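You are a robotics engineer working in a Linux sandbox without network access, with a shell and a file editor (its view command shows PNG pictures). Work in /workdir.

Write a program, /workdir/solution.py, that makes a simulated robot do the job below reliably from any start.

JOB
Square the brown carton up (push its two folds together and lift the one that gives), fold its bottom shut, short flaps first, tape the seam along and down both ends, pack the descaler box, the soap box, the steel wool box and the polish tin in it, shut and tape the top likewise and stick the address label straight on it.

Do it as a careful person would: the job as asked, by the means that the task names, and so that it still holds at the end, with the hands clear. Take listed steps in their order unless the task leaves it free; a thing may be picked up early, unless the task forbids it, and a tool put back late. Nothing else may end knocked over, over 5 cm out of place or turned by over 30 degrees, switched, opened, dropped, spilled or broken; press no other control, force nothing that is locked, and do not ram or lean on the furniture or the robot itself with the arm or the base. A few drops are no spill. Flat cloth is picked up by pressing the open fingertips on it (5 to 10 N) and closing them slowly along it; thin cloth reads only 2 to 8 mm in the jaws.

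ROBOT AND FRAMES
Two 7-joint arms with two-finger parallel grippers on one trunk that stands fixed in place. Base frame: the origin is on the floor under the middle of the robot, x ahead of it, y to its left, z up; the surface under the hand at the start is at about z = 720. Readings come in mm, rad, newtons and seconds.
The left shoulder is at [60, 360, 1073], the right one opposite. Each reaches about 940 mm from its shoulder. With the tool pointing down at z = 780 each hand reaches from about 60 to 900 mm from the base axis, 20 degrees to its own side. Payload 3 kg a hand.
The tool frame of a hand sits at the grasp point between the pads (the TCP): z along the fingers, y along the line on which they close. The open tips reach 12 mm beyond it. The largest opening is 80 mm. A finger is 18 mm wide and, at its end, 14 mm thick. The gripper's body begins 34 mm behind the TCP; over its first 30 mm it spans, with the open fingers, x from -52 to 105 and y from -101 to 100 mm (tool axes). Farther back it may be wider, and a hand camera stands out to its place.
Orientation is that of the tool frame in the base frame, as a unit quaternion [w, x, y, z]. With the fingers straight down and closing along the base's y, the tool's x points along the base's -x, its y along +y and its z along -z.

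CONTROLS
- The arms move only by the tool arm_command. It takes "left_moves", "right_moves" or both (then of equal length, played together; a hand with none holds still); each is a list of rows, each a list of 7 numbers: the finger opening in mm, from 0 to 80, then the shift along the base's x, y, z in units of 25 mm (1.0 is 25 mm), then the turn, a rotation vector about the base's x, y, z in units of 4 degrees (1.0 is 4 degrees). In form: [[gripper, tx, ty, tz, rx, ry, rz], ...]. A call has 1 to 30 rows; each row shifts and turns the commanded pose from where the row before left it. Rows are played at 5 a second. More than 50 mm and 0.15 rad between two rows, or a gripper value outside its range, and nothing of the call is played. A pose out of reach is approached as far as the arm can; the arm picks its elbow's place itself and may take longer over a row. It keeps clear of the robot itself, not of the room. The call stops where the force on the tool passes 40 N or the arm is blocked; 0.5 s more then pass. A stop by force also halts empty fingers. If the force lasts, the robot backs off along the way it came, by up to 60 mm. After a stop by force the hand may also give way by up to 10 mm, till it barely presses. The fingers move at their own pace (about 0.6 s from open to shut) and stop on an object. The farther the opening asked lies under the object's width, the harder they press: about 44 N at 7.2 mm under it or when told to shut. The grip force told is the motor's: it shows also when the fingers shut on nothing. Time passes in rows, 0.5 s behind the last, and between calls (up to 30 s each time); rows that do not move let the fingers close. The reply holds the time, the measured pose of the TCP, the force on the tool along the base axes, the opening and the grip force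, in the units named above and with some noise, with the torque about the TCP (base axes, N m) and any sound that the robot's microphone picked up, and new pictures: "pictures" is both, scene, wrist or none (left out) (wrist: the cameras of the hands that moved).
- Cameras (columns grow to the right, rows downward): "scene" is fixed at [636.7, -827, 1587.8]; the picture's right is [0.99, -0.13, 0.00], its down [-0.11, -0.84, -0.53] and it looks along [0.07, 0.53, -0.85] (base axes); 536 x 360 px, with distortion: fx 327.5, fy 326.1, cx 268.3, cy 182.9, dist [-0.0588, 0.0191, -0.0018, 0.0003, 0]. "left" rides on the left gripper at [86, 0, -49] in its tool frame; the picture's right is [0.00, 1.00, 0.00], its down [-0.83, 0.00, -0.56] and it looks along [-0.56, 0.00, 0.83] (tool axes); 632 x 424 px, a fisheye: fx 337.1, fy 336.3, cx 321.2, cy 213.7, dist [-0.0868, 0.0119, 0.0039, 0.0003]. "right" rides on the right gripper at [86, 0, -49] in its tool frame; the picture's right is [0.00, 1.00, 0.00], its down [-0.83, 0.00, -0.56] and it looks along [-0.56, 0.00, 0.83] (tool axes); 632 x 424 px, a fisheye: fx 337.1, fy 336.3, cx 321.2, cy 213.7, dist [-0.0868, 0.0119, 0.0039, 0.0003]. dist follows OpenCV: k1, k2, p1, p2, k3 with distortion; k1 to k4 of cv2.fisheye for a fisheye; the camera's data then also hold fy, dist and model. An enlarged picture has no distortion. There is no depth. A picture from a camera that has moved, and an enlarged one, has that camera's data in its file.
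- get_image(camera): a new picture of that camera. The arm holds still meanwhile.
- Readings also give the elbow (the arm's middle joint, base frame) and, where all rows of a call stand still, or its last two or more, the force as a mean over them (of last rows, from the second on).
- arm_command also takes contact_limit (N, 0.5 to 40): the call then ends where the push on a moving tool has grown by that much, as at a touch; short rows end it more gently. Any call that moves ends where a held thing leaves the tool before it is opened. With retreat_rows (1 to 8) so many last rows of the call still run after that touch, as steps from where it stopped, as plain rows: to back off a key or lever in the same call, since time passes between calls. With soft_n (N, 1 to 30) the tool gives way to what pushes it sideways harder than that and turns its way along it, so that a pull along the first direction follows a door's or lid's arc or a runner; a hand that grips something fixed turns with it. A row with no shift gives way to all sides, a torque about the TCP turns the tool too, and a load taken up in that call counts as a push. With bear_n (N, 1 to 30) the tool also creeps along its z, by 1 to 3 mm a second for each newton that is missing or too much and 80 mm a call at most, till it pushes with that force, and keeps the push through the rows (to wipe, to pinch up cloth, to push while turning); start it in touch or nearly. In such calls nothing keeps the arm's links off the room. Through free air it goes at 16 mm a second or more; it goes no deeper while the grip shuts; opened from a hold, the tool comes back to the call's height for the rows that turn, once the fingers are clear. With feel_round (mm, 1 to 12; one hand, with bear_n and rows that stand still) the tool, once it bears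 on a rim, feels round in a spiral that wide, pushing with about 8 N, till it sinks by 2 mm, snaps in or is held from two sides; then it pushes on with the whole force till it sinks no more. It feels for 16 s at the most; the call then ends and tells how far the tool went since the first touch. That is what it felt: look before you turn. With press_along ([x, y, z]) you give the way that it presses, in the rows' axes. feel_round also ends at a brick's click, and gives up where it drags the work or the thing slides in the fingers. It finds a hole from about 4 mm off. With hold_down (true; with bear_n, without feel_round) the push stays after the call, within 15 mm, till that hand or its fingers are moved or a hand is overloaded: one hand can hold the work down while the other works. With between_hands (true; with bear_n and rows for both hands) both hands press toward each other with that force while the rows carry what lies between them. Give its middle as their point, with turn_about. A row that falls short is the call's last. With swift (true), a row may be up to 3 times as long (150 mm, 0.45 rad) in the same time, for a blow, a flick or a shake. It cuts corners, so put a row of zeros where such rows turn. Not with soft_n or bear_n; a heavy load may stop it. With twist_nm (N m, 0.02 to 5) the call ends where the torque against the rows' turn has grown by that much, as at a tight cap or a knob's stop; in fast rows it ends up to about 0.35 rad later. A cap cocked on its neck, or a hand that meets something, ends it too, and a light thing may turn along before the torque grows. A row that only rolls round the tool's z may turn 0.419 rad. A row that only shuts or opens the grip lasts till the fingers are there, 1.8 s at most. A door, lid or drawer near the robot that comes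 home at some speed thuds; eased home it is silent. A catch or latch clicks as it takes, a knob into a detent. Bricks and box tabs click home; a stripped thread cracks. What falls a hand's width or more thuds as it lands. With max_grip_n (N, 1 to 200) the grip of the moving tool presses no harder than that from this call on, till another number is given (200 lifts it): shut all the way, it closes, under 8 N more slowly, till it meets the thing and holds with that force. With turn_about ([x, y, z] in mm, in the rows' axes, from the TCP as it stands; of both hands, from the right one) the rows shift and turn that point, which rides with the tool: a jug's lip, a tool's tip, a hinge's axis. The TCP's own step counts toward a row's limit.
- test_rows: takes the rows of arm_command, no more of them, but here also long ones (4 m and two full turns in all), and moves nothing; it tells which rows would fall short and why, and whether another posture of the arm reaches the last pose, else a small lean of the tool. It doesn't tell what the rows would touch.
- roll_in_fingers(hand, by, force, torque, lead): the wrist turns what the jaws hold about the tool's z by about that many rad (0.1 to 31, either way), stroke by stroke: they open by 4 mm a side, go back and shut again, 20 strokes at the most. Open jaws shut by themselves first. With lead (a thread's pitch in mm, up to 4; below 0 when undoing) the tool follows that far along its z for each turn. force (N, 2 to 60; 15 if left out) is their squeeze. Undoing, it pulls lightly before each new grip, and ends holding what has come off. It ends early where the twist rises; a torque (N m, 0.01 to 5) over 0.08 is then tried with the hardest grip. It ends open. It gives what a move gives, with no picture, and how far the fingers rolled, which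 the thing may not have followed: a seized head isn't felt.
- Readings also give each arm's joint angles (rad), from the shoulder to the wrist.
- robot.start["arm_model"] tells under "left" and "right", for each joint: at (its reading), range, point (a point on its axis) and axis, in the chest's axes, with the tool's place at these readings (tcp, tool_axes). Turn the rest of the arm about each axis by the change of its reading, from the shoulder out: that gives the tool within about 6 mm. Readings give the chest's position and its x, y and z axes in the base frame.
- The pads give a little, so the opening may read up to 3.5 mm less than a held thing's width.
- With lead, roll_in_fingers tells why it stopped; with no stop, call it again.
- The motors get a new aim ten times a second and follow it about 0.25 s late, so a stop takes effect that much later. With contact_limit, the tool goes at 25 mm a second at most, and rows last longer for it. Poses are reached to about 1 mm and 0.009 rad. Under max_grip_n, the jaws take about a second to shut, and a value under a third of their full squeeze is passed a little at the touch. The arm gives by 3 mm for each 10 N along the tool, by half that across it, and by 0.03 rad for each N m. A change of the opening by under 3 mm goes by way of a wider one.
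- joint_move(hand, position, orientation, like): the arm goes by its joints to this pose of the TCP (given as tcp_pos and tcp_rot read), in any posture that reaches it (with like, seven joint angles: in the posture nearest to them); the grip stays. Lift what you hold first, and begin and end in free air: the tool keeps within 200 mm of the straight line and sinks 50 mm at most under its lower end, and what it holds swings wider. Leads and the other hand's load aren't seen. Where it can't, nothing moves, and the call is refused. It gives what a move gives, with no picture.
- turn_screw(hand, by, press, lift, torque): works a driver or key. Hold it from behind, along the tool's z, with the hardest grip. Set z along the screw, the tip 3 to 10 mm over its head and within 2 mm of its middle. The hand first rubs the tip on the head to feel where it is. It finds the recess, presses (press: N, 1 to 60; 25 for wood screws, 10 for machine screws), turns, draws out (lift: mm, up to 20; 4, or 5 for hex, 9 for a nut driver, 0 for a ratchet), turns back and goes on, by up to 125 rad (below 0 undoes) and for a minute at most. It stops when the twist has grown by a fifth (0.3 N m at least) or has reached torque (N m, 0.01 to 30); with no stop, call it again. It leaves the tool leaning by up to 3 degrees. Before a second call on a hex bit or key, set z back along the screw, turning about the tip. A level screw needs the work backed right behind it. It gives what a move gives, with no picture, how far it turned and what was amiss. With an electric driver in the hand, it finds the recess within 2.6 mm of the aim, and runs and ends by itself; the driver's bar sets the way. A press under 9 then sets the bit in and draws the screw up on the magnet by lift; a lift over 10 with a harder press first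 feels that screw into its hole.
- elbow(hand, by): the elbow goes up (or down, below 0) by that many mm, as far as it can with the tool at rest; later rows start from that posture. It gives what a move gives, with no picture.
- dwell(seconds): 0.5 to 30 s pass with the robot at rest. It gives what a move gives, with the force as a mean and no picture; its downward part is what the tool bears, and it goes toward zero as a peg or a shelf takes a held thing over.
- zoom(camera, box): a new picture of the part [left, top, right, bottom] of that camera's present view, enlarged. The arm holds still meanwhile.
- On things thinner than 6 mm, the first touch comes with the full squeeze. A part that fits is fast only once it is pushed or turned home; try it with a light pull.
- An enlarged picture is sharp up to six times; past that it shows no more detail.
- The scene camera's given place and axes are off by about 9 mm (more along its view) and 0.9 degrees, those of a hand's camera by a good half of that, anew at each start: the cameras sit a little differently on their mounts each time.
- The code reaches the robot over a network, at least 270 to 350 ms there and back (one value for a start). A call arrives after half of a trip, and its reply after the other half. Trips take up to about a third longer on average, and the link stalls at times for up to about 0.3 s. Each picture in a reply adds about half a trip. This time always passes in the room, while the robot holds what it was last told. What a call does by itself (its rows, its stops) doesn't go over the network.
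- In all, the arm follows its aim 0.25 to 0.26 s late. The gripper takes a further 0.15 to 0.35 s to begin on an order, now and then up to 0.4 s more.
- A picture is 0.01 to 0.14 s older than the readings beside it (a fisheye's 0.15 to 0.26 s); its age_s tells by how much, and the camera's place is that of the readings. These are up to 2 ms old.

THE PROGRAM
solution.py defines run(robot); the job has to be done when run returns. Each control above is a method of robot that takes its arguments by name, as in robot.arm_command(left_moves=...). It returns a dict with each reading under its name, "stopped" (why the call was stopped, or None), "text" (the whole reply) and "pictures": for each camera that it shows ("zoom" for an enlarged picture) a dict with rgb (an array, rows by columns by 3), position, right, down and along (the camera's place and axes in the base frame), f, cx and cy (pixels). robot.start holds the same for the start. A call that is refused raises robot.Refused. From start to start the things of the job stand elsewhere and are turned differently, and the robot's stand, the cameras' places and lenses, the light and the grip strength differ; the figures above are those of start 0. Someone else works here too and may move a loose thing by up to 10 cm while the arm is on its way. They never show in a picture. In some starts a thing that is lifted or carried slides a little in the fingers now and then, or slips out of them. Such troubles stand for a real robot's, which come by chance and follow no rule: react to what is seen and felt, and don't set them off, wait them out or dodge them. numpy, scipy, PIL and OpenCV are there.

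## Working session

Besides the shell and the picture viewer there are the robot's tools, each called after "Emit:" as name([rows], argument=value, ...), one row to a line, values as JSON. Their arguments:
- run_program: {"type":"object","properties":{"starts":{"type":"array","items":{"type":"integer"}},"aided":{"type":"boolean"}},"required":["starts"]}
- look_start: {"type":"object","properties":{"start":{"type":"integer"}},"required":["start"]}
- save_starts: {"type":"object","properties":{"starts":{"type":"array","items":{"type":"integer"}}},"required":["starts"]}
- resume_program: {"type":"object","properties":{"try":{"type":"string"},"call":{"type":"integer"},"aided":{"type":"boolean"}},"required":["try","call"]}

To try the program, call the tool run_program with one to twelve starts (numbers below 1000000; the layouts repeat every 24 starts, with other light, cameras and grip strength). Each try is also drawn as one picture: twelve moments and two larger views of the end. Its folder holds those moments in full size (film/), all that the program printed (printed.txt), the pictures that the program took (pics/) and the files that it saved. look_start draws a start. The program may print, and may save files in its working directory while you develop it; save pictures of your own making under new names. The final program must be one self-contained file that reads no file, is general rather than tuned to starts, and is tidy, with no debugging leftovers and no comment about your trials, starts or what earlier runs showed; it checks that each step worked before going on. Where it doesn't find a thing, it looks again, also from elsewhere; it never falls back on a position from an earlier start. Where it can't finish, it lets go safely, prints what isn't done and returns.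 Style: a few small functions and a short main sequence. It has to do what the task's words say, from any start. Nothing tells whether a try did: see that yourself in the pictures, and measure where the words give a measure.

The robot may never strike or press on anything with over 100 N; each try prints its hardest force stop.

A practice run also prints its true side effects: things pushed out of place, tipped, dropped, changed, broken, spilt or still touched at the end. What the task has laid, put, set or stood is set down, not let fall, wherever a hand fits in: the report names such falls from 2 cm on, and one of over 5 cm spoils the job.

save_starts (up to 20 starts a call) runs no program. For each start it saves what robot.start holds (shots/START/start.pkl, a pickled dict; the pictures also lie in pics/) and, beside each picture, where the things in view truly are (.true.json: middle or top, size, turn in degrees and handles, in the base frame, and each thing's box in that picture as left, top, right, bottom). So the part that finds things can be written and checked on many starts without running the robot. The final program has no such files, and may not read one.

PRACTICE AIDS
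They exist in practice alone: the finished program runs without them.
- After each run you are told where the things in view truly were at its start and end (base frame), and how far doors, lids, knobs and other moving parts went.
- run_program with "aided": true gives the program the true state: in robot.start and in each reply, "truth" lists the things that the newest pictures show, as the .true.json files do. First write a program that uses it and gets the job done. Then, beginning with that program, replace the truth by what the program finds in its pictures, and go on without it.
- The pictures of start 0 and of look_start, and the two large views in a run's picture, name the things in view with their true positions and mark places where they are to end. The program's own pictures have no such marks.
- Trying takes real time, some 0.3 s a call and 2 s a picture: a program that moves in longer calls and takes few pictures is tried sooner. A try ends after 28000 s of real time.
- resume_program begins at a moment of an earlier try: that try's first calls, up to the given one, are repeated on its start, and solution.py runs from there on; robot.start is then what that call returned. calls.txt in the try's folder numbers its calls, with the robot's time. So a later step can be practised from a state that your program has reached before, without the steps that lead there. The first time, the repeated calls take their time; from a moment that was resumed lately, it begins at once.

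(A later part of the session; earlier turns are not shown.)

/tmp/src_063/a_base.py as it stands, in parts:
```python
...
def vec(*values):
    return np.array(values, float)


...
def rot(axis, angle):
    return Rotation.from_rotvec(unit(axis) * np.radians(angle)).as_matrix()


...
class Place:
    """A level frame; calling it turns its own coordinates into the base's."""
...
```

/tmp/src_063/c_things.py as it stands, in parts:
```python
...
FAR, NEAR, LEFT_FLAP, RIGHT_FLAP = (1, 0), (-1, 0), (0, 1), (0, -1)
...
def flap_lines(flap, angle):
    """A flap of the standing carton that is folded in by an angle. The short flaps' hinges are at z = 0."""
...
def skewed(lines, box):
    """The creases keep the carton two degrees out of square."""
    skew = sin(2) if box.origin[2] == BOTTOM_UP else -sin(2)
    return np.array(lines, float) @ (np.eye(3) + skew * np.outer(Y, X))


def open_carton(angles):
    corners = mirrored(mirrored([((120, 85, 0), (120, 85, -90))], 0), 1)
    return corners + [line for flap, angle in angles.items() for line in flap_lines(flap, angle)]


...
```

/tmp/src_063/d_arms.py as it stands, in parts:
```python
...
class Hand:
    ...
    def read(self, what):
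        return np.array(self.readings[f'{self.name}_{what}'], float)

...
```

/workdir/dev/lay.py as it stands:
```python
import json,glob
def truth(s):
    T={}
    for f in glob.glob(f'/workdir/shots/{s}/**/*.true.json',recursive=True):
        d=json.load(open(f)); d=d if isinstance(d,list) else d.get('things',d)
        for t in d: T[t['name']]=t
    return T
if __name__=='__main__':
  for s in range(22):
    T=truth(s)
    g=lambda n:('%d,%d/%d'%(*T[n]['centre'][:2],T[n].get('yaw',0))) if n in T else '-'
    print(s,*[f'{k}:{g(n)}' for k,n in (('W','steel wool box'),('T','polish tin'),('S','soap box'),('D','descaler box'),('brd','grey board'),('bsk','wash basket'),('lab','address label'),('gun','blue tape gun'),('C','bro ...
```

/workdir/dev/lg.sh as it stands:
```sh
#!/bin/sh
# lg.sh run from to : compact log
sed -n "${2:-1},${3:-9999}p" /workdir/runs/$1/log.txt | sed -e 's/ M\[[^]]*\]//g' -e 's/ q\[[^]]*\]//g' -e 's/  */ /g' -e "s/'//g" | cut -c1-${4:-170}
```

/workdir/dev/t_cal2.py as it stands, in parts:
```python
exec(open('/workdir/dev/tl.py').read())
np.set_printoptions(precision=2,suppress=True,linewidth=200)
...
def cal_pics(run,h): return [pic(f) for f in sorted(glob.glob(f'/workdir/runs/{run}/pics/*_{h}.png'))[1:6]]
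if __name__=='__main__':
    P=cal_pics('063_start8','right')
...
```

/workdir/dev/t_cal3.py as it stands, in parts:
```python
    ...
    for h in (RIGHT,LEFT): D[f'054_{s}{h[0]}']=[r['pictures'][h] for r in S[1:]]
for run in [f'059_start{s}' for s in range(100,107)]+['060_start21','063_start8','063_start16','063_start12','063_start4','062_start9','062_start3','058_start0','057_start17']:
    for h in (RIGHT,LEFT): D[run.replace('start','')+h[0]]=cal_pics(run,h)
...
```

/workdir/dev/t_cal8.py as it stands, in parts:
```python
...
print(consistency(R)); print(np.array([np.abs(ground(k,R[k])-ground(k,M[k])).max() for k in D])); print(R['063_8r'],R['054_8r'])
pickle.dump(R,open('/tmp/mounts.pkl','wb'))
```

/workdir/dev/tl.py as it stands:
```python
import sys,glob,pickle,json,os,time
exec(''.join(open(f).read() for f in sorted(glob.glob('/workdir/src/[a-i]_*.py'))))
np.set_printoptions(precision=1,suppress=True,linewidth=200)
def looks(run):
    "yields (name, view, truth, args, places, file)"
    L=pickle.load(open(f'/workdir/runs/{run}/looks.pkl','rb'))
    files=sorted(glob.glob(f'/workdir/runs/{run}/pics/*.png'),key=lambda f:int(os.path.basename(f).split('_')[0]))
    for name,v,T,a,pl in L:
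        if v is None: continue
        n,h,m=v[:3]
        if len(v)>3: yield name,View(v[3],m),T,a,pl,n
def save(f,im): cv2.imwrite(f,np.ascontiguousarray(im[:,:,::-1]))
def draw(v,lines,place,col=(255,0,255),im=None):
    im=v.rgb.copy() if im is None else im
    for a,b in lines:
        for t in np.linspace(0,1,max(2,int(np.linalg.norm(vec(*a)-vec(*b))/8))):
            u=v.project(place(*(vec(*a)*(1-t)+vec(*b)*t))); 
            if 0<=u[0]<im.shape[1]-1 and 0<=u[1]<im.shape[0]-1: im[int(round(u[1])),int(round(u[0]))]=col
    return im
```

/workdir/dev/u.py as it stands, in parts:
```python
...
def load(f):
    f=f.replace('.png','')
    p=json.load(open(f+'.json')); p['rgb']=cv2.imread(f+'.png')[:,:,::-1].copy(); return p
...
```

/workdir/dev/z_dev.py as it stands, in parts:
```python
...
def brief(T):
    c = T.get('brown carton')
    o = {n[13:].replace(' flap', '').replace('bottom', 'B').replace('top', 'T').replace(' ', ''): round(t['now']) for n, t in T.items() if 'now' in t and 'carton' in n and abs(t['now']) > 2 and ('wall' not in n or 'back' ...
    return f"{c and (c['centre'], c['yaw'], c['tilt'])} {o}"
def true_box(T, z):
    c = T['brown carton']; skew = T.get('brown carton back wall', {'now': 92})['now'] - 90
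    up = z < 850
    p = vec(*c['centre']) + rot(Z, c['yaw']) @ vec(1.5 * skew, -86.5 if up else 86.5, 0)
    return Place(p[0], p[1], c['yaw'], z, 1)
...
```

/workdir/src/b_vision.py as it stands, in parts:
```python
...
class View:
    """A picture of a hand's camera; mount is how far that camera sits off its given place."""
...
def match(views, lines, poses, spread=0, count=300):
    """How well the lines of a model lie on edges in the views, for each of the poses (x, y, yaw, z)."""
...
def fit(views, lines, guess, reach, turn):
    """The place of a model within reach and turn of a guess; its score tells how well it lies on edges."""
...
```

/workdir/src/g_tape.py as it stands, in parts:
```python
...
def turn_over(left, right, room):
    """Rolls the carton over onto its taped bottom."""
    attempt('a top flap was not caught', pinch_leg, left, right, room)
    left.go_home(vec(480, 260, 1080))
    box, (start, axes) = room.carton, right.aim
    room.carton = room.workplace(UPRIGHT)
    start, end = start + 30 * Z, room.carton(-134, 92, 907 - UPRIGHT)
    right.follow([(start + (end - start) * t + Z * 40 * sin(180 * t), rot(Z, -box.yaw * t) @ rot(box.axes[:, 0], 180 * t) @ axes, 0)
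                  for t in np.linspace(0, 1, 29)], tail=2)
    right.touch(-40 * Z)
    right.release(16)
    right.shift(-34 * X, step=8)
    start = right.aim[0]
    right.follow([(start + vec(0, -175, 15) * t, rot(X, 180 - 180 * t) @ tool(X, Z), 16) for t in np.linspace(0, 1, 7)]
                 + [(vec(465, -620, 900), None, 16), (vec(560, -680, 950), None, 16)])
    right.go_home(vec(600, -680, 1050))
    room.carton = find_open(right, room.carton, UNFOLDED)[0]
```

```bash
cd /workdir && cat > dev/t_open.py <<'E'
exec(open('/workdir/dev/tl.py').read())
R=pickle.load(open('/tmp/mounts.pkl','rb'))
def true_box(T, z):
    c = T['brown carton']; skew = T.get('brown carton back wall', {'now': 92})['now'] - 90
    up = z < 850
    p = vec(*c['centre']) + rot(Z, c['yaw']) @ vec(1.5 * skew, -86.5 if up else 86.5, 0)
    return Place(p[0], p[1], c['yaw'], z, 1)
def opens(runs):
    for run in runs:
        k=run.replace('start','')+'r'
        for name,v,T,a,pl,n in looks(run):
            if name!='find_open' or 'brown carton' not in T: continue
            if k in R: v=View(v.picture,R[k])
            guess=Place(pl[0][0],pl[0][1],pl[0][3],pl[0][2]); angles=a[0]; t=true_box(T,guess.origin[2]); kk='top' if guess.origin[2]<850 else 'bottom'
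            A={fl:T.get(f'brown carton {nm} {kk} flap',{'now':None})['now'] for fl,nm in ((FAR,'right'),(NEAR,'left'))}
            yield run,n,v,guess,angles,t,A
RUNS=['063_start8','063_start12','063_start16','062_start3','062_start9','062_start12','058_start0']
if __name__=='__main__':
  for run,n,view,guess,angles,t,A in opens(RUNS):
    box=fit([view], skewed(open_carton(angles), guess), guess, 25, 8); out=''
    for flap in (FAR,NEAR):
        tried=np.arange(-15,115,1.5); pose=np.array([[*box.origin[:2],box.yaw,box.origin[2]]])
        s=np.array([match([view], skewed(flap_lines(flap, a), box), pose, count=80)[0] for a in tried]); b=tried[s.argmax()]
        tr=A[flap] if A[flap] is not None else angles[flap]; far=np.abs(tried-tr)>12
        out+=f' | p{angles[flap]:.0f} t{A[flap]} f{b:.0f} {s[~far].max():.2f}/{s[far].max():.2f}@{tried[far][s[far].argmax()]:.0f}'+('!!' if abs(b-tr)>8 else '')
    print(run[:3],run[9:],n,'B' if t.origin[2]>850 else 'U',np.round((box.origin-t.origin)[:2]),'%.2f'%box.score,out,flush=True)
E
time python3 dev/t_open.py > /tmp/open.txt; wc -l /tmp/open.txt; awk '{print}' /tmp/open.txt | sed -e 's/\.0 / /g' -e 's/  */ /g' | cut -c1-120
```

```text
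161 /tmp/open.txt
063 8 82 B [ 2. -2.] 0.48 | p0 t1.1 f2 0.47/0.27@44 | p0 t0.1 f0 0.43/0.26@40
063 8 89 B [ 0. -1.] 0.38 | p57 t56.7 f57 0.60/0.40@18 | p-6 t0.1 f0 0.43/0.28@44
063 8 99 B [-1. -1.] 0.46 | p94 t104.3 f100 0.59/0.54@92 | p0 t0.1 f0 0.42/0.24@39
063 8 106 B [-1. -5.] 0.44 | p104 t93.1 f98 0.57/0.48@106 | p57 t55.6 f56 0.51/0.42@20
063 8 116 B [-0. -4.] 0.45 | p93 t92.7 f96 0.57/0.45@105 | p94 t93.2 f92 0.49/0.41@106
063 8 197 U [ 3. -3.] 0.44 | p0 t0 f0 0.49/0.34@34 | p0 t10.1 f9 0.30/0.26@30
063 8 209 U [ 3. -4.] 0.43 | p0 t0 f2 0.52/0.31@34 | p0 t10.1 f8 0.36/0.25@32
063 8 215 U [-0. -4.] 0.43 | p0 t0 f0 0.55/0.32@69 | p0 t10.1 f10 0.39/0.22@36
063 8 227 U [ 0. -2.] 0.39 | p0 t0 f0 0.58/0.35@70 | p0 t10.1 f10 0.38/0.23@36
063 8 230 U [ 1. -0.] 0.43 | p0 t0 f-2 0.60/0.35@33 | p0 t10.1 f10 0.44/0.23@102
063 8 244 U [ 1. -3.] 0.43 | p0 t0 f0 0.56/0.32@69 | p0 t10.1 f10 0.35/0.23@36
063 8 253 U [ 6. -3.] 0.42 | p0 t-1.5 f0 0.53/0.35@34 | p0 t10.1 f30 0.27/0.28@30!!
063 8 265 U [ 2. -0.] 0.49 | p0 t-1.5 f0 0.59/0.38@34 | p0 t10.1 f8 0.50/0.27@33
063 8 274 U [2. 0.] 0.44 | p0 t-1.4 f0 0.61/0.38@32 | p0 t10.1 f8 0.45/0.27@33
063 8 277 U [2. 0.] 0.44 | p0 t-1.4 f0 0.59/0.37@33 | p0 t10.1 f9 0.39/0.27@75
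063 8 284 U [1. 0.] 0.44 | p0 t-1.4 f0 0.59/0.35@33 | p0 t8.9 f6 0.47/0.24@74
063 8 287 U [ 6. -2.] 0.41 | p0 t-1.4 f0 0.53/0.33@36 | p0 t8.9 f3 0.30/0.24@28
063 8 295 U [ 1. -0.] 0.43 | p0 t-1.4 f0 0.61/0.33@114 | p0 t8.9 f6 0.49/0.23@32
063 8 298 U [ 5. -2.] 0.43 | p0 t-1.4 f0 0.55/0.34@36 | p0 t8.9 f4 0.29/0.25@28
063 8 306 U [2. 0.] 0.43 | p0 t-1.4 f0 0.59/0.35@69 | p0 t8.9 f6 0.40/0.26@32
063 8 309 U [ 5. -3.] 0.41 | p0 t-1.4 f0 0.57/0.32@72 | p0 t8.9 f4 0.28/0.23@30
063 8 335 U [1. 0.] 0.43 | p0 t-1.4 f0 0.63/0.33@34 | p0 t8.9 f6 0.48/0.29@114
063 8 344 U [ 1. -0.] 0.44 | p0 t-1.4 f0 0.61/0.31@21 | p0 t8.9 f6 0.48/0.26@75
063 8 352 U [ 1. -0.] 0.44 | p0 t-1.4 f0 0.58/0.33@28 | p0 t8.9 f6 0.49/0.26@33
063 8 355 U [ 5. -3.] 0.41 | p0 t-1.4 f0 0.54/0.34@30 | p0 t8.9 f4 0.31/0.25@32
063 8 365 U [ 5. -0.] 0.43 | p0 t-1.4 f0 0.59/0.32@36 | p0 t8.9 f6 0.42/0.24@28
063 8 368 U [ 5. -3.] 0.41 | p0 t-1.4 f0 0.54/0.34@32 | p0 t8.9 f6 0.30/0.25@30
063 8 382 U [ 1. -2.] 0.48 | p0 t-1.4 f-2 0.60/0.35@22 | p0 t8.9 f6 0.47/0.29@33
063 8 390 U [1. 0.] 0.43 | p0 t-1.4 f0 0.60/0.30@30 | p0 t8.9 f6 0.47/0.34@100
063 8 393 U [ 5. -2.] 0.41 | p0 t-1.4 f0 0.55/0.36@30 | p0 t8.9 f4 0.33/0.26@81
063 8 400 U [ 0. -3.] 0.49 | p-1 t-1.4 f-2 0.55/0.33@64 | p57 t56.6 f57 0.54/0.37@20
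063 8 410 U [-1. -3.] 0.48 | p-1 t-1.3 f-3 0.48/0.34@62 | p94 t93.2 f94 0.61/0.47@106
063 8 417 U [-0. -3.] 0.45 | p57 t53.9 f56 0.52/0.34@20 | p93 t93.1 f94 0.59/0.45@106
063 12 74 B [-1. -0.] 0.49 | p0 t1.4 f0 0.47/0.29@48 | p0 t0 f0 0.47/0.26@39
063 12 81 B [-0. 0.] 0.48 | p57 t55.9 f57 0.60/0.31@21 | p0 t0 f-2 0.42/0.26@20
063 12 91 B [-0. 2.] 0.49 | p94 t109.7 f106 0.61/0.60@93 | p0 t0 f0 0.44/0.29@20
063 12 98 B [-2. 1.] 0.46 | p106 t92.3 f90 0.61/0.48@105 | p57 t55.4 f57 0.55/0.38@20
063 12 109 B [-2. 0.] 0.49 | p92 t91.7 f92 0.65/0.49@105 | p94 t93.3 f96 0.49/0.45@106
063 12 190 U [ 0. -0.] 0.43 | p0 t-0 f0 0.52/0.37@34 | p0 t10.4 f9 0.33/0.27@34
063 12 202 U [ 0. -0.] 0.42 | p0 t-0 f0 0.57/0.35@34 | p0 t10.4 f10 0.38/0.28@34
063 12 211 U [ 2. -0.] 0.43 | p0 t-0 f2 0.54/0.35@34 | p0 t10.4 f8 0.31/0.28@68
063 12 223 U [ 1. -0.] 0.44 | p0 t-0 f0 0.62/0.35@36 | p0 t10.4 f10 0.51/0.24@114
063 12 232 U [ 2. -1.] 0.45 | p0 t-1.3 f0 0.58/0.37@33 | p0 t10.4 f8 0.36/0.27@33
063 12 235 U [ 2. -1.] 0.43 | p0 t-1.3 f0 0.54/0.37@33 | p0 t10.4 f8 0.36/0.29@33
063 12 241 U [ 2. -1.] 0.43 | p0 t-1.3 f-2 0.53/0.37@33 | p0 t10.4 f8 0.37/0.27@33
063 12 248 U [ 2. -1.] 0.43 | p0 t-1.3 f0 0.54/0.31@33 | p0 t10.4 f9 0.41/0.29@33
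063 12 260 U [ 2. -1.] 0.41 | p0 t-1.3 f0 0.54/0.34@84 | p0 t10.4 f9 0.50/0.32@81
063 12 269 U [ 3. -1.] 0.43 | p0 t-1.3 f0 0.60/0.32@33 | p0 t10.4 f9 0.38/0.27@33
063 12 281 U [ 2. -1.] 0.40 | p0 t-1.3 f0 0.56/0.31@34 | p0 t10.4 f9 0.53/0.24@34
063 12 290 U [ 3. -1.] 0.44 | p0 t-1.3 f0 0.58/0.33@33 | p0 t10.4 f9 0.37/0.34@78
063 12 293 U [ 3. -1.] 0.42 | p0 t-1.3 f0 0.50/0.32@33 | p0 t10.4 f80 0.34/0.35@80!!
063 12 300 U [ 0. -1.] 0.52 | p-1 t-1.3 f-2 0.54/0.34@76 | p57 t56.7 f57 0.59/0.38@82
063 12 311 U [-0. -1.] 0.52 | p-2 t-1.2 f-2 0.50/0.39@69 | p94 t93.6 f94 0.61/0.43@106
063 12 318 U [ 0. -1.] 0.51 | p57 t56.5 f57 0.55/0.36@69 | p94 t93.5 f96 0.58/0.44@106
063 16 76 B [3. 2.] 0.48 | p0 t1.3 f2 0.41/0.29@44 | p0 t0 f0 0.37/0.23@15
063 16 83 B [0. 2.] 0.49 | p57 t55.9 f57 0.63/0.35@20 | p2 t0 f0 0.44/0.25@45
063 16 94 B [-0. 2.] 0.54 | p94 t98 f98 0.61/0.39@86 | p0 t0 f0 0.47/0.25@40
063 16 101 B [1. 2.] 0.49 | p99 t92.8 f93 0.64/0.49@105 | p57 t55.4 f56 0.56/0.37@68
063 16 111 B [0. 2.] 0.52 | p93 t92.4 f93 0.62/0.40@74 | p94 t93.6 f92 0.54/0.51@106
063 16 192 U [3. 0.] 0.45 | p0 t0 f2 0.46/0.30@30 | p0 t12.8 f10 0.34/0.25@34
063 16 204 U [1. 1.] 0.44 | p0 t0 f0 0.57/0.29@32 | p0 t12.8 f12 0.44/0.25@36
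063 16 213 U [2. 1.] 0.43 | p0 t-0.5 f0 0.53/0.33@32 | p0 t12.8 f12 0.32/0.28@102
063 16 225 U [ 2. -0.] 0.40 | p0 t-0.5 f0 0.61/0.33@34 | p0 t12.8 f12 0.46/0.29@114
063 16 234 U [1. 1.] 0.42 | p0 t-1 f0 0.56/0.37@34 | p0 t12.7 f12 0.37/0.30@76
063 16 237 U [1. 1.] 0.43 | p0 t-1 f0 0.55/0.40@36 | p0 t12.7 f12 0.36/0.28@75
063 16 243 U [2. 1.] 0.43 | p0 t-1 f0 0.53/0.39@34 | p0 t12.6 f10 0.36/0.30@76
063 16 250 U [1. 1.] 0.43 | p0 t-1 f0 0.53/0.35@114 | p0 t11.6 f10 0.39/0.28@82
063 16 276 U [ 3. -0.] 0.40 | p0 t-1 f0 0.51/0.22@40 | p0 t11.6 f8 0.45/0.28@30
063 16 285 U [2. 1.] 0.43 | p0 t-1 f0 0.51/0.32@34 | p0 t11.6 f9 0.36/0.28@30
063 16 297 U [ 1. -0.] 0.41 | p0 t-1 f0 0.56/0.28@32 | p0 t11.6 f9 0.51/0.31@33
063 16 306 U [1. 1.] 0.42 | p0 t-1 f0 0.53/0.34@34 | p0 t11.6 f10 0.40/0.36@74
063 16 309 U [2. 2.] 0.41 | p0 t-1 f0 0.57/0.32@12 | p0 t11.6 f80 0.33/0.39@80!!
063 16 316 U [-0. 0.] 0.51 | p-1 t-1 f-2 0.48/0.31@60 | p57 t55.6 f57 0.54/0.40@84
063 16 327 U [-1. -0.] 0.54 | p-2 t-1 f-3 0.49/0.36@68 | p94 t91.5 f94 0.64/0.49@105
063 16 334 U [ 1. -1.] 0.54 | p57 t55.9 f57 0.58/0.32@72 | p93 t91.5 f93 0.62/0.50@105
062 3 81 B [-0. -0.] 0.50 | p0 t1 f0 0.53/0.29@45 | p0 t0 f0 0.48/0.22@40
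062 3 88 B [-1. 1.] 0.49 | p57 t55.8 f57 0.61/0.39@21 | p2 t0 f0 0.47/0.25@20
062 3 99 B [0. 2.] 0.50 | p94 t98.4 f98 0.61/0.41@21 | p2 t0 f0 0.43/0.23@38
062 3 106 B [-0. 1.] 0.50 | p99 t92.1 f93 0.64/0.54@105 | p57 t55.8 f57 0.52/0.42@20
062 3 117 B [-2. -0.] 0.50 | p94 t91.7 f93 0.64/0.49@105 | p94 t92.8 f88 0.51/0.50@105
062 3 195 U [-1. -1.] 0.43 | p0 t0 f0 0.57/0.35@69 | p0 t10.4 f10 0.37/0.25@36
062 3 207 U [ 0. -2.] 0.47 | p0 t0 f0 0.58/0.29@20 | p0 t10.4 f9 0.36/0.22@34
062 3 216 U [ 4. -1.] 0.45 | p0 t-1.3 f0 0.57/0.38@38 | p0 t10.3 f30 0.29/0.29@30!!
062 3 243 U [ 1. -1.] 0.42 | p0 t-1.3 f0 0.63/0.36@38 | p0 t10.3 f8 0.50/0.29@30
062 3 252 U [ 1. -1.] 0.44 | p0 t-1.5 f0 0.61/0.37@34 | p0 t10.3 f8 0.43/0.25@112
062 3 255 U [ 4. -1.] 0.44 | p0 t-1.5 f0 0.61/0.38@36 | p0 t10.3 f8 0.44/0.25@30
062 3 262 U [ 0. -2.] 0.43 | p0 t-1.5 f0 0.59/0.35@76 | p0 t10.3 f8 0.45/0.26@32
062 3 274 U [ 0. -1.] 0.42 | p0 t-1.5 f0 0.61/0.30@21 | p0 t10.3 f8 0.51/0.27@74
062 3 283 U [ 4. -2.] 0.43 | p0 t-1.5 f0 0.60/0.33@33 | p0 t10.3 f8 0.44/0.26@27
062 3 295 U [-0. -1.] 0.40 | p0 t-1.5 f0 0.58/0.31@32 | p0 t10.3 f8 0.46/0.26@33
062 3 304 U [ 3. -2.] 0.43 | p0 t-1.5 f0 0.61/0.32@36 | p0 t10.3 f8 0.44/0.29@72
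062 3 307 U [ 3. -1.] 0.43 | p0 t-1.5 f0 0.56/0.34@32 | p0 t10.3 f8 0.28/0.25@75
062 3 314 U [-0. -1.] 0.49 | p0 t-1.4 f-2 0.57/0.35@70 | p57 t56.5 f57 0.54/0.40@21
062 3 325 U [-0. -1.] 0.50 | p0 t-1.3 f-2 0.53/0.31@30 | p94 t92.8 f94 0.56/0.49@105
062 3 332 U [-1. -1.] 0.49 | p57 t56.1 f57 0.55/0.37@20 | p94 t92.8 f94 0.58/0.48@105
062 9 67 B [-0. -0.] 0.47 | p0 t1.1 f0 0.43/0.29@-15 | p0 t0 f0 0.49/0.27@40
062 9 74 B [-1. 1.] 0.50 | p57 t56 f57 0.61/0.36@18 | p0 t0 f2 0.44/0.27@46
062 9 84 B [0. 1.] 0.50 | p94 t98 f96 0.64/0.43@86 | p0 t0 f0 0.44/0.26@40
062 9 91 B [-1. 1.] 0.48 | p98 t92.7 f92 0.64/0.49@105 | p57 t55.5 f57 0.53/0.37@21
062 9 102 B [-0. 1.] 0.49 | p92 t92.2 f92 0.64/0.44@105 | p94 t93.7 f96 0.50/0.45@106
062 9 180 U [-0. -1.] 0.44 | p0 t-0 f0 0.55/0.35@32 | p0 t12.3 f10 0.36/0.26@36
062 9 192 U [-0. -1.] 0.43 | p0 t-0 f0 0.60/0.33@74 | p0 t12.3 f12 0.40/0.28@36
062 9 201 U [ 2. -1.] 0.41 | p0 t-1.3 f0 0.59/0.37@34 | p0 t8.8 f6 0.37/0.29@72
062 9 239 U [7. 2.] 0.46 | p0 t-1.3 f2 0.54/0.31@39 | p0 t8.8 f3 0.44/0.31@28
062 9 248 U [ 3. -1.] 0.45 | p0 t-1.5 f0 0.54/0.39@36 | p0 t8.9 f8 0.42/0.31@21
062 9 251 U [ 3. -1.] 0.42 | p0 t-1.5 f0 0.59/0.39@36 | p0 t8.9 f8 0.43/0.28@74
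062 9 257 U [ 3. -1.] 0.43 | p0 t-1.5 f0 0.54/0.36@34 | p0 t8.9 f8 0.43/0.28@76
062 9 264 U [4. 2.] 0.43 | p0 t-1.4 f0 0.52/0.26@32 | p0 t8.9 f6 0.39/0.28@45
062 9 267 U [4. 1.] 0.43 | p0 t-1.4 f0 0.53/0.29@34 | p0 t8.9 f6 0.47/0.27@50
062 9 293 U [ 3. -2.] 0.42 | p0 t-1.4 f0 0.60/0.29@32 | p0 t8.9 f6 0.51/0.31@96
062 9 302 U [ 6. -2.] 0.42 | p0 t-1.4 f0 0.49/0.26@38 | p0 t8.9 f4 0.49/0.24@28
062 9 321 U [-0. 21.] 0.12 | p0 t-1.4 f-15 0.10/0.10@-15!! | p0 t8.9 f-15 0.10/0.10@-15!!
062 9 337 U [ 3. -1.] 0.44 | p0 t-1.4 f0 0.56/0.34@34 | p0 t8.9 f8 0.43/0.28@70
062 9 351 U [6. 2.] 0.43 | p0 t-1.4 f2 0.55/0.21@34 | p0 t8.9 f3 0.41/0.28@28
062 9 360 U [ 3. -0.] 0.43 | p0 t-1.4 f0 0.56/0.32@12 | p0 t8.9 f8 0.39/0.34@82
062 9 363 U [ 3. -1.] 0.41 | p0 t-1.4 f0 0.55/0.34@30 | p0 t8.9 f6 0.39/0.33@92
062 9 370 U [-2. 0.] 0.47 | p0 t-1.4 f-3 0.55/0.37@63 | p57 t56.3 f57 0.58/0.42@20
062 9 380 U [-1. -1.] 0.49 | p-3 t-1.3 f-3 0.49/0.39@64 | p94 t93.2 f96 0.58/0.42@106
062 9 387 U [ 0. -0.] 0.48 | p57 t56 f57 0.57/0.41@20 | p96 t93.1 f93 0.62/0.47@106
062 12 68 B [1. 0.] 0.48 | p0 t1.1 f0 0.45/0.28@48 | p0 t0 f0 0.46/0.23@40
062 12 75 B [-1. 2.] 0.53 | p57 t56.6 f57 0.65/0.38@20 | p0 t0 f0 0.43/0.27@21
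062 12 85 B [-2. 2.] 0.53 | p94 t102.7 f102 0.61/0.57@90 | p0 t0 f0 0.48/0.25@40
062 12 92 B [-1. 1.] 0.50 | p102 t93.8 f93 0.66/0.51@106 | p57 t55.8 f57 0.52/0.39@20
062 12 102 B [-1. 1.] 0.51 | p93 t93.3 f93 0.64/0.42@106 | p94 t94 f99 0.51/0.48@106
062 12 180 U [-1. -0.] 0.42 | p0 t-0 f0 0.54/0.35@70 | p0 t12.7 f14 0.33/0.27@36
062 12 192 U [ 0. -0.] 0.43 | p0 t-0 f0 0.59/0.34@75 | p0 t12.7 f12 0.40/0.29@34
062 12 201 U [2. 0.] 0.42 | p0 t-1.4 f0 0.55/0.37@36 | p0 t12.6 f12 0.31/0.30@70
062 12 226 U [ 1. -1.] 0.41 | p0 t-1.4 f0 0.58/0.37@34 | p0 t12.6 f10 0.52/0.24@114
062 12 235 U [ 2. -1.] 0.42 | p0 t-1.5 f0 0.60/0.38@36 | p0 t12.6 f12 0.41/0.30@76
062 12 238 U [ 2. -1.] 0.41 | p0 t-1.5 f0 0.60/0.37@36 | p0 t12.6 f12 0.37/0.28@76
062 12 244 U [ 2. -1.] 0.41 | p0 t-1.5 f0 0.56/0.37@36 | p0 t12.6 f12 0.39/0.30@76
062 12 251 U [ 2. -1.] 0.40 | p0 t-1.4 f0 0.61/0.33@111 | p0 t12.6 f12 0.40/0.28@75
062 12 263 U [ 2. -1.] 0.40 | p0 t-1.4 f0 0.58/0.33@112 | p0 t12.6 f12 0.49/0.36@96
062 12 272 U [ 2. -0.] 0.41 | p0 t-1.4 f0 0.56/0.31@33 | p0 t12.6 f12 0.42/0.30@76
062 12 284 U [ 2. -1.] 0.42 | p0 t-1.4 f0 0.61/0.33@34 | p0 t12.6 f10 0.50/0.26@45
062 12 293 U [ 2. -1.] 0.41 | p0 t-1.4 f0 0.59/0.33@72 | p0 t12.6 f12 0.43/0.39@81
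062 12 296 U [2. 1.] 0.39 | p0 t-1.4 f0 0.57/0.33@34 | p0 t12.6 f81 0.34/0.37@81!!
062 12 303 U [-0. 1.] 0.48 | p-1 t-1.4 f-2 0.58/0.39@68 | p57 t56.7 f57 0.59/0.38@86
062 12 314 U [-1. 1.] 0.49 | p-2 t-1.2 f-2 0.54/0.41@68 | p94 t93.7 f94 0.63/0.46@106
062 12 321 U [ 0. -1.] 0.48 | p57 t56.2 f57 0.55/0.40@69 | p94 t93.6 f96 0.59/0.44@106
058 0 69 B [-2. 1.] 0.51 | p0 t1 f0 0.46/0.30@46 | p0 t0 f0 0.47/0.25@44
058 0 76 B [-0. 0.] 0.52 | p57 t55.9 f56 0.58/0.34@21 | p0 t0 f0 0.43/0.27@20
058 0 88 B [-1. 1.] 0.54 | p94 t107.2 f105 0.63/0.61@93 | p0 t0 f0 0.41/0.31@20
058 0 95 B [-1. 1.] 0.47 | p105 t93.8 f93 0.63/0.45@106 | p57 t55.1 f56 0.56/0.37@20
058 0 106 B [-1. 1.] 0.50 | p93 t93.2 f92 0.62/0.39@80 | p94 t93.2 f96 0.49/0.46@106
058 0 181 U [ 3. -1.] 0.41 | p0 t-0 f2 0.53/0.33@32 | p0 t11.3 f9 0.34/0.29@74
058 0 194 U [ 4. -3.] 0.41 | p0 t-0 f2 0.53/0.25@39 | p0 t11.3 f8 0.40/0.26@33
058 0 203 U [3. 1.] 0.42 | p0 t-1.5 f0 0.57/0.33@34 | p0 t11.2 f9 0.35/0.26@78
058 0 216 U [ 4. -1.] 0.39 | p0 t-1.5 f0 0.61/0.31@38 | p0 t11.2 f8 0.52/0.25@33
058 0 225 U [5. 2.] 0.38 | p0 t-1.5 f2 0.47/0.28@36 | p0 t11.2 f8 0.37/0.26@74
058 0 228 U [5. 2.] 0.38 | p0 t-1.5 f2 0.47/0.29@39 | p0 t11.2 f8 0.37/0.28@30
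058 0 235 U [5. 2.] 0.37 | p0 t-1.4 f0 0.44/0.28@36 | p0 t11.2 f8 0.42/0.28@30
058 0 248 U [ 3. -1.] 0.39 | p0 t-1.4 f0 0.54/0.35@84 | p0 t11.2 f9 0.50/0.29@80
058 0 257 U [3. 1.] 0.37 | p0 t-1.4 f-2 0.54/0.33@114 | p0 t11.2 f10 0.33/0.27@86
058 0 266 U [3. 2.] 0.42 | p0 t-1.4 f0 0.55/0.30@34 | p0 t11.2 f9 0.37/0.24@32
058 0 279 U [-1. 0.] 0.40 | p0 t-1.4 f-3 0.54/0.31@78 | p0 t11.2 f12 0.40/0.27@36
058 0 288 U [2. 1.] 0.38 | p0 t-1.4 f-2 0.53/0.32@114 | p0 t11.2 f10 0.35/0.33@78
058 0 291 U [4. 2.] 0.43 | p0 t-1.4 f2 0.56/0.33@28 | p0 t11.2 f8 0.41/0.26@82
058 0 299 U [6. 2.] 0.46 | p2 t-1.4 f3 0.53/0.36@27 | p8 t11.2 f8 0.36/0.27@30
058 0 307 U [6. 1.] 0.46 | p3 t-1.4 f3 0.56/0.32@27 | p8 t11.2 f8 0.37/0.24@30
058 0 315 U [6. 1.] 0.44 | p3 t-1.4 f2 0.58/0.30@27 | p8 t11.2 f8 0.34/0.24@99
real	1m43.787s
user	1m39.577s
sys	0m3.236s
```

```bash
cd /workdir && sh dev/lg.sh 063_start4 10 90 200; python3 dev/lay.py | cut -c1-200; for r in 063_start12 063_start16 062_start3 062_start9 062_start4 058_start0; do echo $r; grep push_folds runs/$r/log.txt | sed -e 's/ M\[[^]]*\]//g' -e 's/  */ /g' | sed -n '5,12p' | cut -c1-130; done
```

```text
9 31s __init__/find_flat:586 r[621,-375,1100] F[0,0,0] g79.9 
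 flat ((668.2,-357.4/1.5 s0.52), 2) None {backwall: 178}
 no truth find_flat brown carton
11 39s __init__:538 l[640,59,1100] F[0,0,0] g79.8 
13 42s __init__/find_goods:568 l[600,0,1040] F[0,1,-1] g79.8 
 good polish tin (622.6,-141.0/0.0 s0.00) ERR(0.6,0.0/0.0)
 good descaler box (724.6,-41.4/4.2 s0.00) ERR(-0.4,-0.4/0.2)
 good soap box (615.4,-49.4/4.1 s0.00) ERR(0.4,-0.4/0.1)
 good steel wool box (732.0,-131.8/4.0 s0.00) ERR(0.0,0.2/0.0)
15 46s __init__:543 l[640,61,1099] F[0,0,0] g79.8 
17 49s __init__/find_label:528 l[679,79,1020] F[0,0,0] g79.8 
 label (874.4,-74.4/-7.4 s0.85) ([874.0, -74.0, 795.0], -97.0, 0, [794.0, 796.0])
 ERR(0.4,-0.4/-0.4)
19 54s __init__/park:578 l[483,260,1082] F[0,0,1] g79.8 
===== 0 square the carton up after call 19
20 57s make_square/draw_near:609 r[673,-442,794] F[0,0,1] g70.1 
21 58s make_square/draw_near:610 r[672,-442,750] F[-1,0,-1] g70.1 
22 61s make_square/draw_near:611 B r[673,-442,746] F[-1,0,8] g70.4 
23 63s make_square/draw_near:612 B r[607,-420,746] F[2,-1,6] g69.4 
24 64s make_square/draw_near:613 r[604,-418,812] F[0,0,0] g69.9 
25 68s draw_near/find_flat:586 r[618,-426,1097] F[0,0,0] g80.0 
 flat ((607.8,-336.4/0.1 s0.53), 2) ([607.0, -339.0, 722.0], -90.0, 0) {backwall: 178}
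 ERR(0.8,2.6/0.1)
27 73s make_square/push_folds:624 l[610,-202,866] F[0,0,1] g0.0 r[610,-650,862] F[0,0,0] g0.0 
28 76s make_square/push_folds:624 l[612,-205,751] F[0,0,0] g0.0 r[610,-651,748] F[0,2,1] g0.0 
29 78s make_square/push_folds:624 l[606,-199,734] F[0,0,0] g0.0 r[606,-650,736] F[0,0,1] g0.0 
30 79s make_square/push_folds:626 l[606,-214,733] F[0,0,0] g0.0 
31 81s make_square/push_folds:627 r[605,-639,737] F[0,-1,0] g0.0 touch 
32 84s make_square/push_folds:633 l[610,-213,733] F[-3,17,5] g0.0 r[605,-640,737] F[0,-17,0] g0.0 
33 86s make_square/push_folds:633 l[613,-215,733] F[-4,36,10] g0.0 r[604,-641,740] F[0,-31,1] g0.0 
34 87s make_square/push_folds:633 l[614,-214,734] F[-1,4,2] g14.5 r[604,-641,740] F[0,-1,1] g0.0 STOP row 2 (left hand): the force on the tool passed its limit at 42 N (the readings are from 
35 89s back_off/withdraw:385 r[604,-642,740] F[1,-1,0] g12.0 
36 91s back_off/withdraw:387 r[604,-641,784] F[-1,0,0] g11.9 
37 93s back_off/withdraw:389 r[605,-640,1021] F[1,0,0] g11.9 
38 96s square_up/back_off:393 J r[560,-641,1080] F[1,-1,0] g11.9 
39 98s make_square/find_flat:586 r[620,-422,1099] F[0,0,1] g79.6 
 flat ((616.4,-341.4/-0.7 s0.54), 2) ([616.0, -344.0, 722.0], -91.0, 0) {backwall: 178}
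 ERR(0.4,2.6/0.3)
41 104s make_square/push_folds:624 l[619,-208,861] F[0,-1,0] g0.0 r[612,-654,862] F[0,-1,0] g0.0 
42 106s make_square/push_folds:624 l[617,-208,747] F[0,0,0] g0.0 r[611,-655,750] F[0,0,0] g0.0 
43 108s make_square/push_folds:624 l[620,-207,736] F[-1,0,1] g0.0 r[613,-655,738] F[0,0,0] g0.0 
44 110s make_square/push_folds:626 l[619,-223,736] F[-1,1,1] g0.0 
45 112s make_square/push_folds:627 r[613,-648,737] F[0,0,0] g0.0 touch 
46 114s make_square/push_folds:633 l[620,-219,735] F[0,11,1] g0.1 r[612,-646,737] F[0,-12,0] g0.0 
47 115s make_square/push_folds:633 l[620,-219,735] F[0,15,2] g0.1 r[612,-646,737] F[-1,-15,0] g0.0 TXT [left hand out of reach, approached as far as the arm can: row 2 (row 2: the arm is stretched; sh
48 117s back_off/withdraw:385 r[612,-646,738] F[0,-14,0] g12.3 
49 119s back_off/withdraw:387 r[612,-643,784] F[0,-11,1] g12.3 
50 121s back_off/withdraw:389 r[614,-638,1019] F[0,0,0] g12.3 
51 124s square_up/back_off:393 J r[560,-637,1080] F[-1,0,0] g12.3 
52 126s make_square/find_flat:586 r[621,-424,1098] F[0,0,0] g79.8 
 flat ((614.0,-352.4/-0.3 s0.55), 2) ([613.0, -355.0, 722.0], -90.0, 0) {backwall: 178}
 ERR(1.0,2.6/-0.3)
54 132s make_square/draw_near:609 r[613,-441,797] F[-1,0,0] g70.0 
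55 133s make_square/draw_near:610 r[614,-440,753] F[0,0,0] g70.0 
56 136s make_square/draw_near:611 B r[614,-440,746] F[-1,0,6] g70.1 
57 137s make_square/draw_near:612 B r[609,-425,746] F[0,-6,8] g69.8 
58 138s make_square/draw_near:613 r[607,-421,811] F[-1,0,-1] g70.0 
59 142s draw_near/find_flat:586 r[619,-422,1097] F[0,0,0] g79.8 
 flat ((612.6,-350.8/-0.9 s0.55), 2) ([612.0, -353.0, 722.0], -91.0, 0) {backwall: 178}
 ERR(0.6,2.2/0.1)
61 146s make_square/draw_near:609 r[613,-434,794] F[0,-1,0] g69.8 
62 148s make_square/draw_near:610 r[612,-436,752] F[0,0,0] g69.8 
63 150s make_square/draw_near:611 B r[612,-436,746] F[-3,1,7] g69.3 
64 151s make_square/draw_near:612 B r[610,-424,746] F[0,-7,9] g69.9 
65 153s make_square/draw_near:613 r[611,-420,811] F[0,0,2] g69.9 
66 156s draw_near/find_flat:586 r[618,-421,1097] F[1,-1,-1] g79.8 
 flat ((612.3,-350.7/-1.2 s0.55), 2) ([612.0, -353.0, 722.0], -91.0, 0) {backwall: 178}
 ERR(0.3,2.3/-0.2)
68 160s make_square/draw_near:609 r[611,-434,795] F[0,-1,1] g69.5 
69 162s make_square/draw_near:610 r[612,-435,751] F[0,0,0] g69.5 
70 164s make_square/draw_near:611 B r[612,-435,746] F[0,0,7] g69.6 
71 165s make_square/draw_near:612 B r[611,-421,746] F[1,-6,8] g69.9 
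72 167s make_square/draw_near:613 r[608,-417,810] F[0,0,0] g69.7 
73 170s draw_near/find_flat:586 r[618,-422,1096] F[0,1,0] g79.9 
 flat ((612.3,-351.1/-1.5 s0.55), 2) ([612.0, -353.0, 722.0], -91.0, 0) {backwall: 178}
 ERR(0.3,1.9/-0.5)
75 174s make_square/draw_near:609 r[611,-438,796] F[1,0,0] g69.9 
76 176s make_square/draw_near:610 r[611,-437,753] F[0,-1,0] g69.9 
77 178s make_square/draw_near:611 B r[611,-437,746] F[-3,0,7] g70.6 
78 180s make_square/draw_near:612 B r[610,-423,746] F[-1,-6,9] g69.8 
79 181s make_square/draw_near:613 r[608,-421,811] F[0,-1,0] g69.7 
0 W:641,-71/173 T:750,-85/83 S:738,-177/173 D:629,-163/173 brd:689,-125/83 bsk:800,205/-90 lab:875,-74/-79 gun:- C:672,-384/-93
1 W:599,60/-170 T:708,79/100 S:723,-12/-170 D:615,-31/-170 brd:661,23/100 bsk:- lab:858,61/-79 gun:- C:688,-225/-89
2 W:732,-32/4 T:622,-40/-86 S:616,52/4 D:725,60/4 brd:674,11/-86 bsk:- lab:860,22/-71 gun:- C:691,-282/-92
3 W:792,54/78 T:768,-53/-12 S:678,-33/78 D:702,74/78 brd:734,11/-12 bsk:800,305/-90 lab:907,71/-84 gun:- C:711,-297/-75
4 W:732,-132/4 T:622,-141/-86 S:615,-49/4 D:725,-41/4 brd:- bsk:- lab:874,-74/-97 gun:- C:667,-359/-89
5 W:728,-5/-14 T:622,22/-104 S:644,111/-14 D:751,84/-14 brd:686,54/-104 bsk:800,355/-90 lab:869,77/-90 gun:- C:687,-231/-81
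6 W:610,-31/-98 T:626,78/172 S:717,64/-98 D:701,-45/-98 brd:664,16/172 bsk:- lab:852,66/-94 gun:- C:747,-272/-97
7 W:731,43/-3 T:621,50/-93 S:627,141/-3 D:736,135/-3 brd:679,93/-93 bsk:- lab:863,94/-87 gun:- C:705,-239/-106
8 W:727,-17/-5 T:617,-8/-95 S:625,84/-5 D:734,75/-5 brd:676,34/-95 bsk:800,305/-90 lab:864,68/-89 gun:- C:684,-276/-67
9 W:729,48/-5 T:620,56/-95 S:627,148/-5 D:737,139/-5 brd:678,99/-95 bsk:800,355/-90 lab:857,102/-89 gun:- C:755,-222/-84
10 W:753,-17/0 T:643,-16/-90 S:643,76/0 D:753,75/0 brd:698,30/-90 bsk:800,305/-90 lab:873,31/-83 gun:- C:761,-216/-95
11 W:760,-137/12 T:652,-159/-78 S:633,-69/12 D:741,-46/12 brd:696,-102/-78 bsk:800,205/-90 lab:893,-43/-113 gun:- C:716,-372/-108
12 W:619,32/-170 T:727,51/100 S:743,-40/-170 D:634,-58/-170 brd:681,-5/100 bsk:- lab:872,68/-108 gun:- C:709,-298/-89
13 W:736,-20/-2 T:626,-17/-92 S:629,75/-2 D:739,72/-2 brd:682,29/-92 bsk:800,305/-90 lab:882,62/-100 gun:- C:701,-289/-76
14 W:641,29/-166 T:748,55/104 S:770,-34/-166 D:663,-60/-166 brd:705,-3/104 bsk:800,305/-90 lab:892,43/-87 gun:- C:657,-255/-89
15 W:772,-75/2 T:662,-79/-88 S:659,13/2 D:769,17/2 brd:716,-30/-88 bsk:- lab:889,58/-88 gun:- C:713,-278/-100
16 W:658,-46/-97 T:671,63/173 S:762,52/-97 D:749,-57/-97 brd:- bsk:- lab:879,39/-76 gun:- C:659,-281/-85
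17 W:768,-105/-2 T:659,-100/-92 S:662,-8/-2 D:772,-13/-2 brd:- bsk:- lab:902,-50/-100 gun:- C:762,-387/-116
18 W:697,-84/-10 T:588,-65/-100 S:604,26/-10 D:712,7/-10 brd:650,-28/-100 bsk:800,255/-90 lab:847,-78/-79 gun:- C:717,-335/-82
19 W:720,-37/-16 T:614,-8/-106 S:639,81/-16 D:745,51/-16 brd:679,23/-106 bsk:- lab:902,50/-97 gun:- C:678,-288/-97
20 W:735,-22/0 T:625,-22/-90 S:625,70/0 D:735,70/0 brd:680,25/-90 bsk:- lab:884,25/-90 gun:- C:708,-240/-100
21 W:735,-22/0 T:625,-22/-90 S:625,70/0 D:735,70/0 brd:680,25/-90 bsk:- lab:884,25/-90 gun:- C:710,-250/-90
063_start12
38 91s make_square/push_folds:627 r[609,-568,737] F[-1,0,0] g0.0 touch 
39 94s make_square/push_folds:633 l[614,-140,734] F[-1,15,4] g0.2 r[609,-567,738] F[0,-15,0] g0.0 
40 96s make_square/push_folds:633 l[616,-141,734] F[-2,30,7] g0.2 r[609,-568,739] F[1,-27,1] g0.0 
41 98s make_square/push_folds:633 l[618,-141,734] F[-2,36,8] g0.2 r[608,-568,740] F[0,-35,0] g0.0 
42 101s make_square/push_folds:638 r[608,-566,758] F[0,-35,4] g0.0 
43 107s make_square/push_folds:639 r[610,-519,859] F[0,-10,3] g0.0 
44 116s make_square/push_folds:640 
45 119s make_square/push_folds:641 r[609,-580,778] F[1,0,1] g0.0 
063_start16
40 95s make_square/push_folds:627 r[604,-575,736] F[0,-2,1] g0.0 touch 
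41 97s make_square/push_folds:633 l[612,-148,734] F[-1,15,4] g0.0 r[604,-575,736] F[0,-15,0] g0.0 
42 100s make_square/push_folds:633 l[614,-149,734] F[-1,28,8] g0.0 r[604,-575,737] F[0,-30,1] g0.0 
43 102s make_square/push_folds:633 l[614,-149,734] F[-1,33,8] g0.0 r[603,-575,738] F[0,-34,0] g0.0 
44 105s make_square/push_folds:638 r[603,-573,756] F[0,-34,4] g0.0 
45 111s make_square/push_folds:639 r[605,-528,858] F[-1,-10,4] g0.0 
46 120s make_square/push_folds:640 
47 123s make_square/push_folds:641 r[606,-588,778] F[0,1,-1] g0.0 
062_start3
45 111s make_square/push_folds:620 r[607,-575,736] F[1,-1,0] g0.0 touch 
46 113s make_square/push_folds:626 l[621,-148,735] F[-2,15,3] g0.0 r[607,-575,736] F[0,-14,-1] g0.0 
47 116s make_square/push_folds:626 l[623,-149,735] F[-1,28,6] g0.0 r[607,-575,737] F[-1,-26,0] g0.0 
48 118s make_square/push_folds:626 l[625,-150,735] F[-2,34,8] g0.0 r[606,-576,739] F[-1,-34,1] g0.0 
49 121s make_square/push_folds:631 r[606,-574,757] F[-1,-35,4] g0.0 
50 127s make_square/push_folds:632 r[608,-528,860] F[-1,-11,6] g0.0 
51 136s make_square/push_folds:633 
52 139s make_square/push_folds:634 r[607,-587,778] F[0,0,0] g0.0 
062_start9
31 81s make_square/push_folds:620 r[604,-505,737] F[-1,1,0] g0.2 touch 
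32 83s make_square/push_folds:626 l[628,-79,735] F[0,12,4] g0.0 r[603,-506,737] F[-1,-13,-1] g0.2 
33 86s make_square/push_folds:626 l[630,-80,735] F[0,27,7] g0.0 r[603,-505,738] F[-2,-30,1] g0.2 
34 87s make_square/push_folds:626 l[631,-80,735] F[-1,33,9] g0.0 r[604,-505,738] F[-2,-33,0] g0.2 
35 91s make_square/push_folds:631 r[603,-504,755] F[-2,-32,3] g0.2 
36 97s make_square/push_folds:632 r[607,-457,858] F[0,-10,3] g0.2 
37 106s make_square/push_folds:633 
38 108s make_square/push_folds:634 r[603,-519,778] F[0,1,0] g0.2 
062_start4
31 83s make_square/push_folds:620 r[609,-639,736] F[0,-1,-1] g0.2 touch 
32 86s make_square/push_folds:626 l[617,-213,734] F[-1,15,2] g0.3 r[608,-640,737] F[0,-16,0] g0.2 
33 88s make_square/push_folds:626 l[619,-214,734] F[2,30,4] g0.3 r[608,-640,739] F[-1,-30,-1] g0.2 
34 90s make_square/push_folds:626 l[620,-214,734] F[0,32,6] g0.3 r[607,-640,740] F[-1,-33,1] g0.2 
35 92s make_square/push_folds:626 l[620,-214,734] F[0,35,6] g0.3 r[607,-640,740] F[0,-36,1] g0.2 
36 95s make_square/push_folds:631 r[606,-638,756] F[-1,-33,3] g0.2 
37 102s make_square/push_folds:632 r[609,-592,860] F[0,-11,6] g0.2 
38 110s make_square/push_folds:633 
058_start0
31 82s make_square/push_folds:612 r[599,-677,737] F[0,-1,-1] g0.4 touch 
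32 83s make_square/push_folds:618 l[609,-249,736] F[0,8,0] g0.0 q[0.8,1.5,0.1,0.5,-0.3,1.0,-0.6] r[597,-676,738] F[-1,-8,1] g0.4 q
33 84s make_square/push_folds:618 l[609,-247,736] F[0,11,1] g0.0 q[0.9,1.5,-0.1,0.6,-0.1,1.0,-0.6] r[598,-674,738] F[0,-12,0] g0.4
34 86s make_square/push_folds:618 l[610,-246,736] F[2,23,3] g0.0 r[597,-673,740] F[0,-25,0] g0.4 
35 88s make_square/push_folds:618 l[610,-246,736] F[2,29,3] g0.0 r[597,-672,741] F[-1,-30,1] g0.4 
36 90s make_square/push_folds:618 l[610,-245,736] F[2,30,3] g0.0 q[0.9,1.5,-0.1,0.5,-0.1,1.0,-0.6] r[596,-671,742] F[-2,-32,0] g0.
37 93s make_square/push_folds:623 r[596,-670,758] F[-2,-30,2] g0.4 
38 99s make_square/push_folds:624 r[599,-623,861] F[0,-9,4] g0.4 
```

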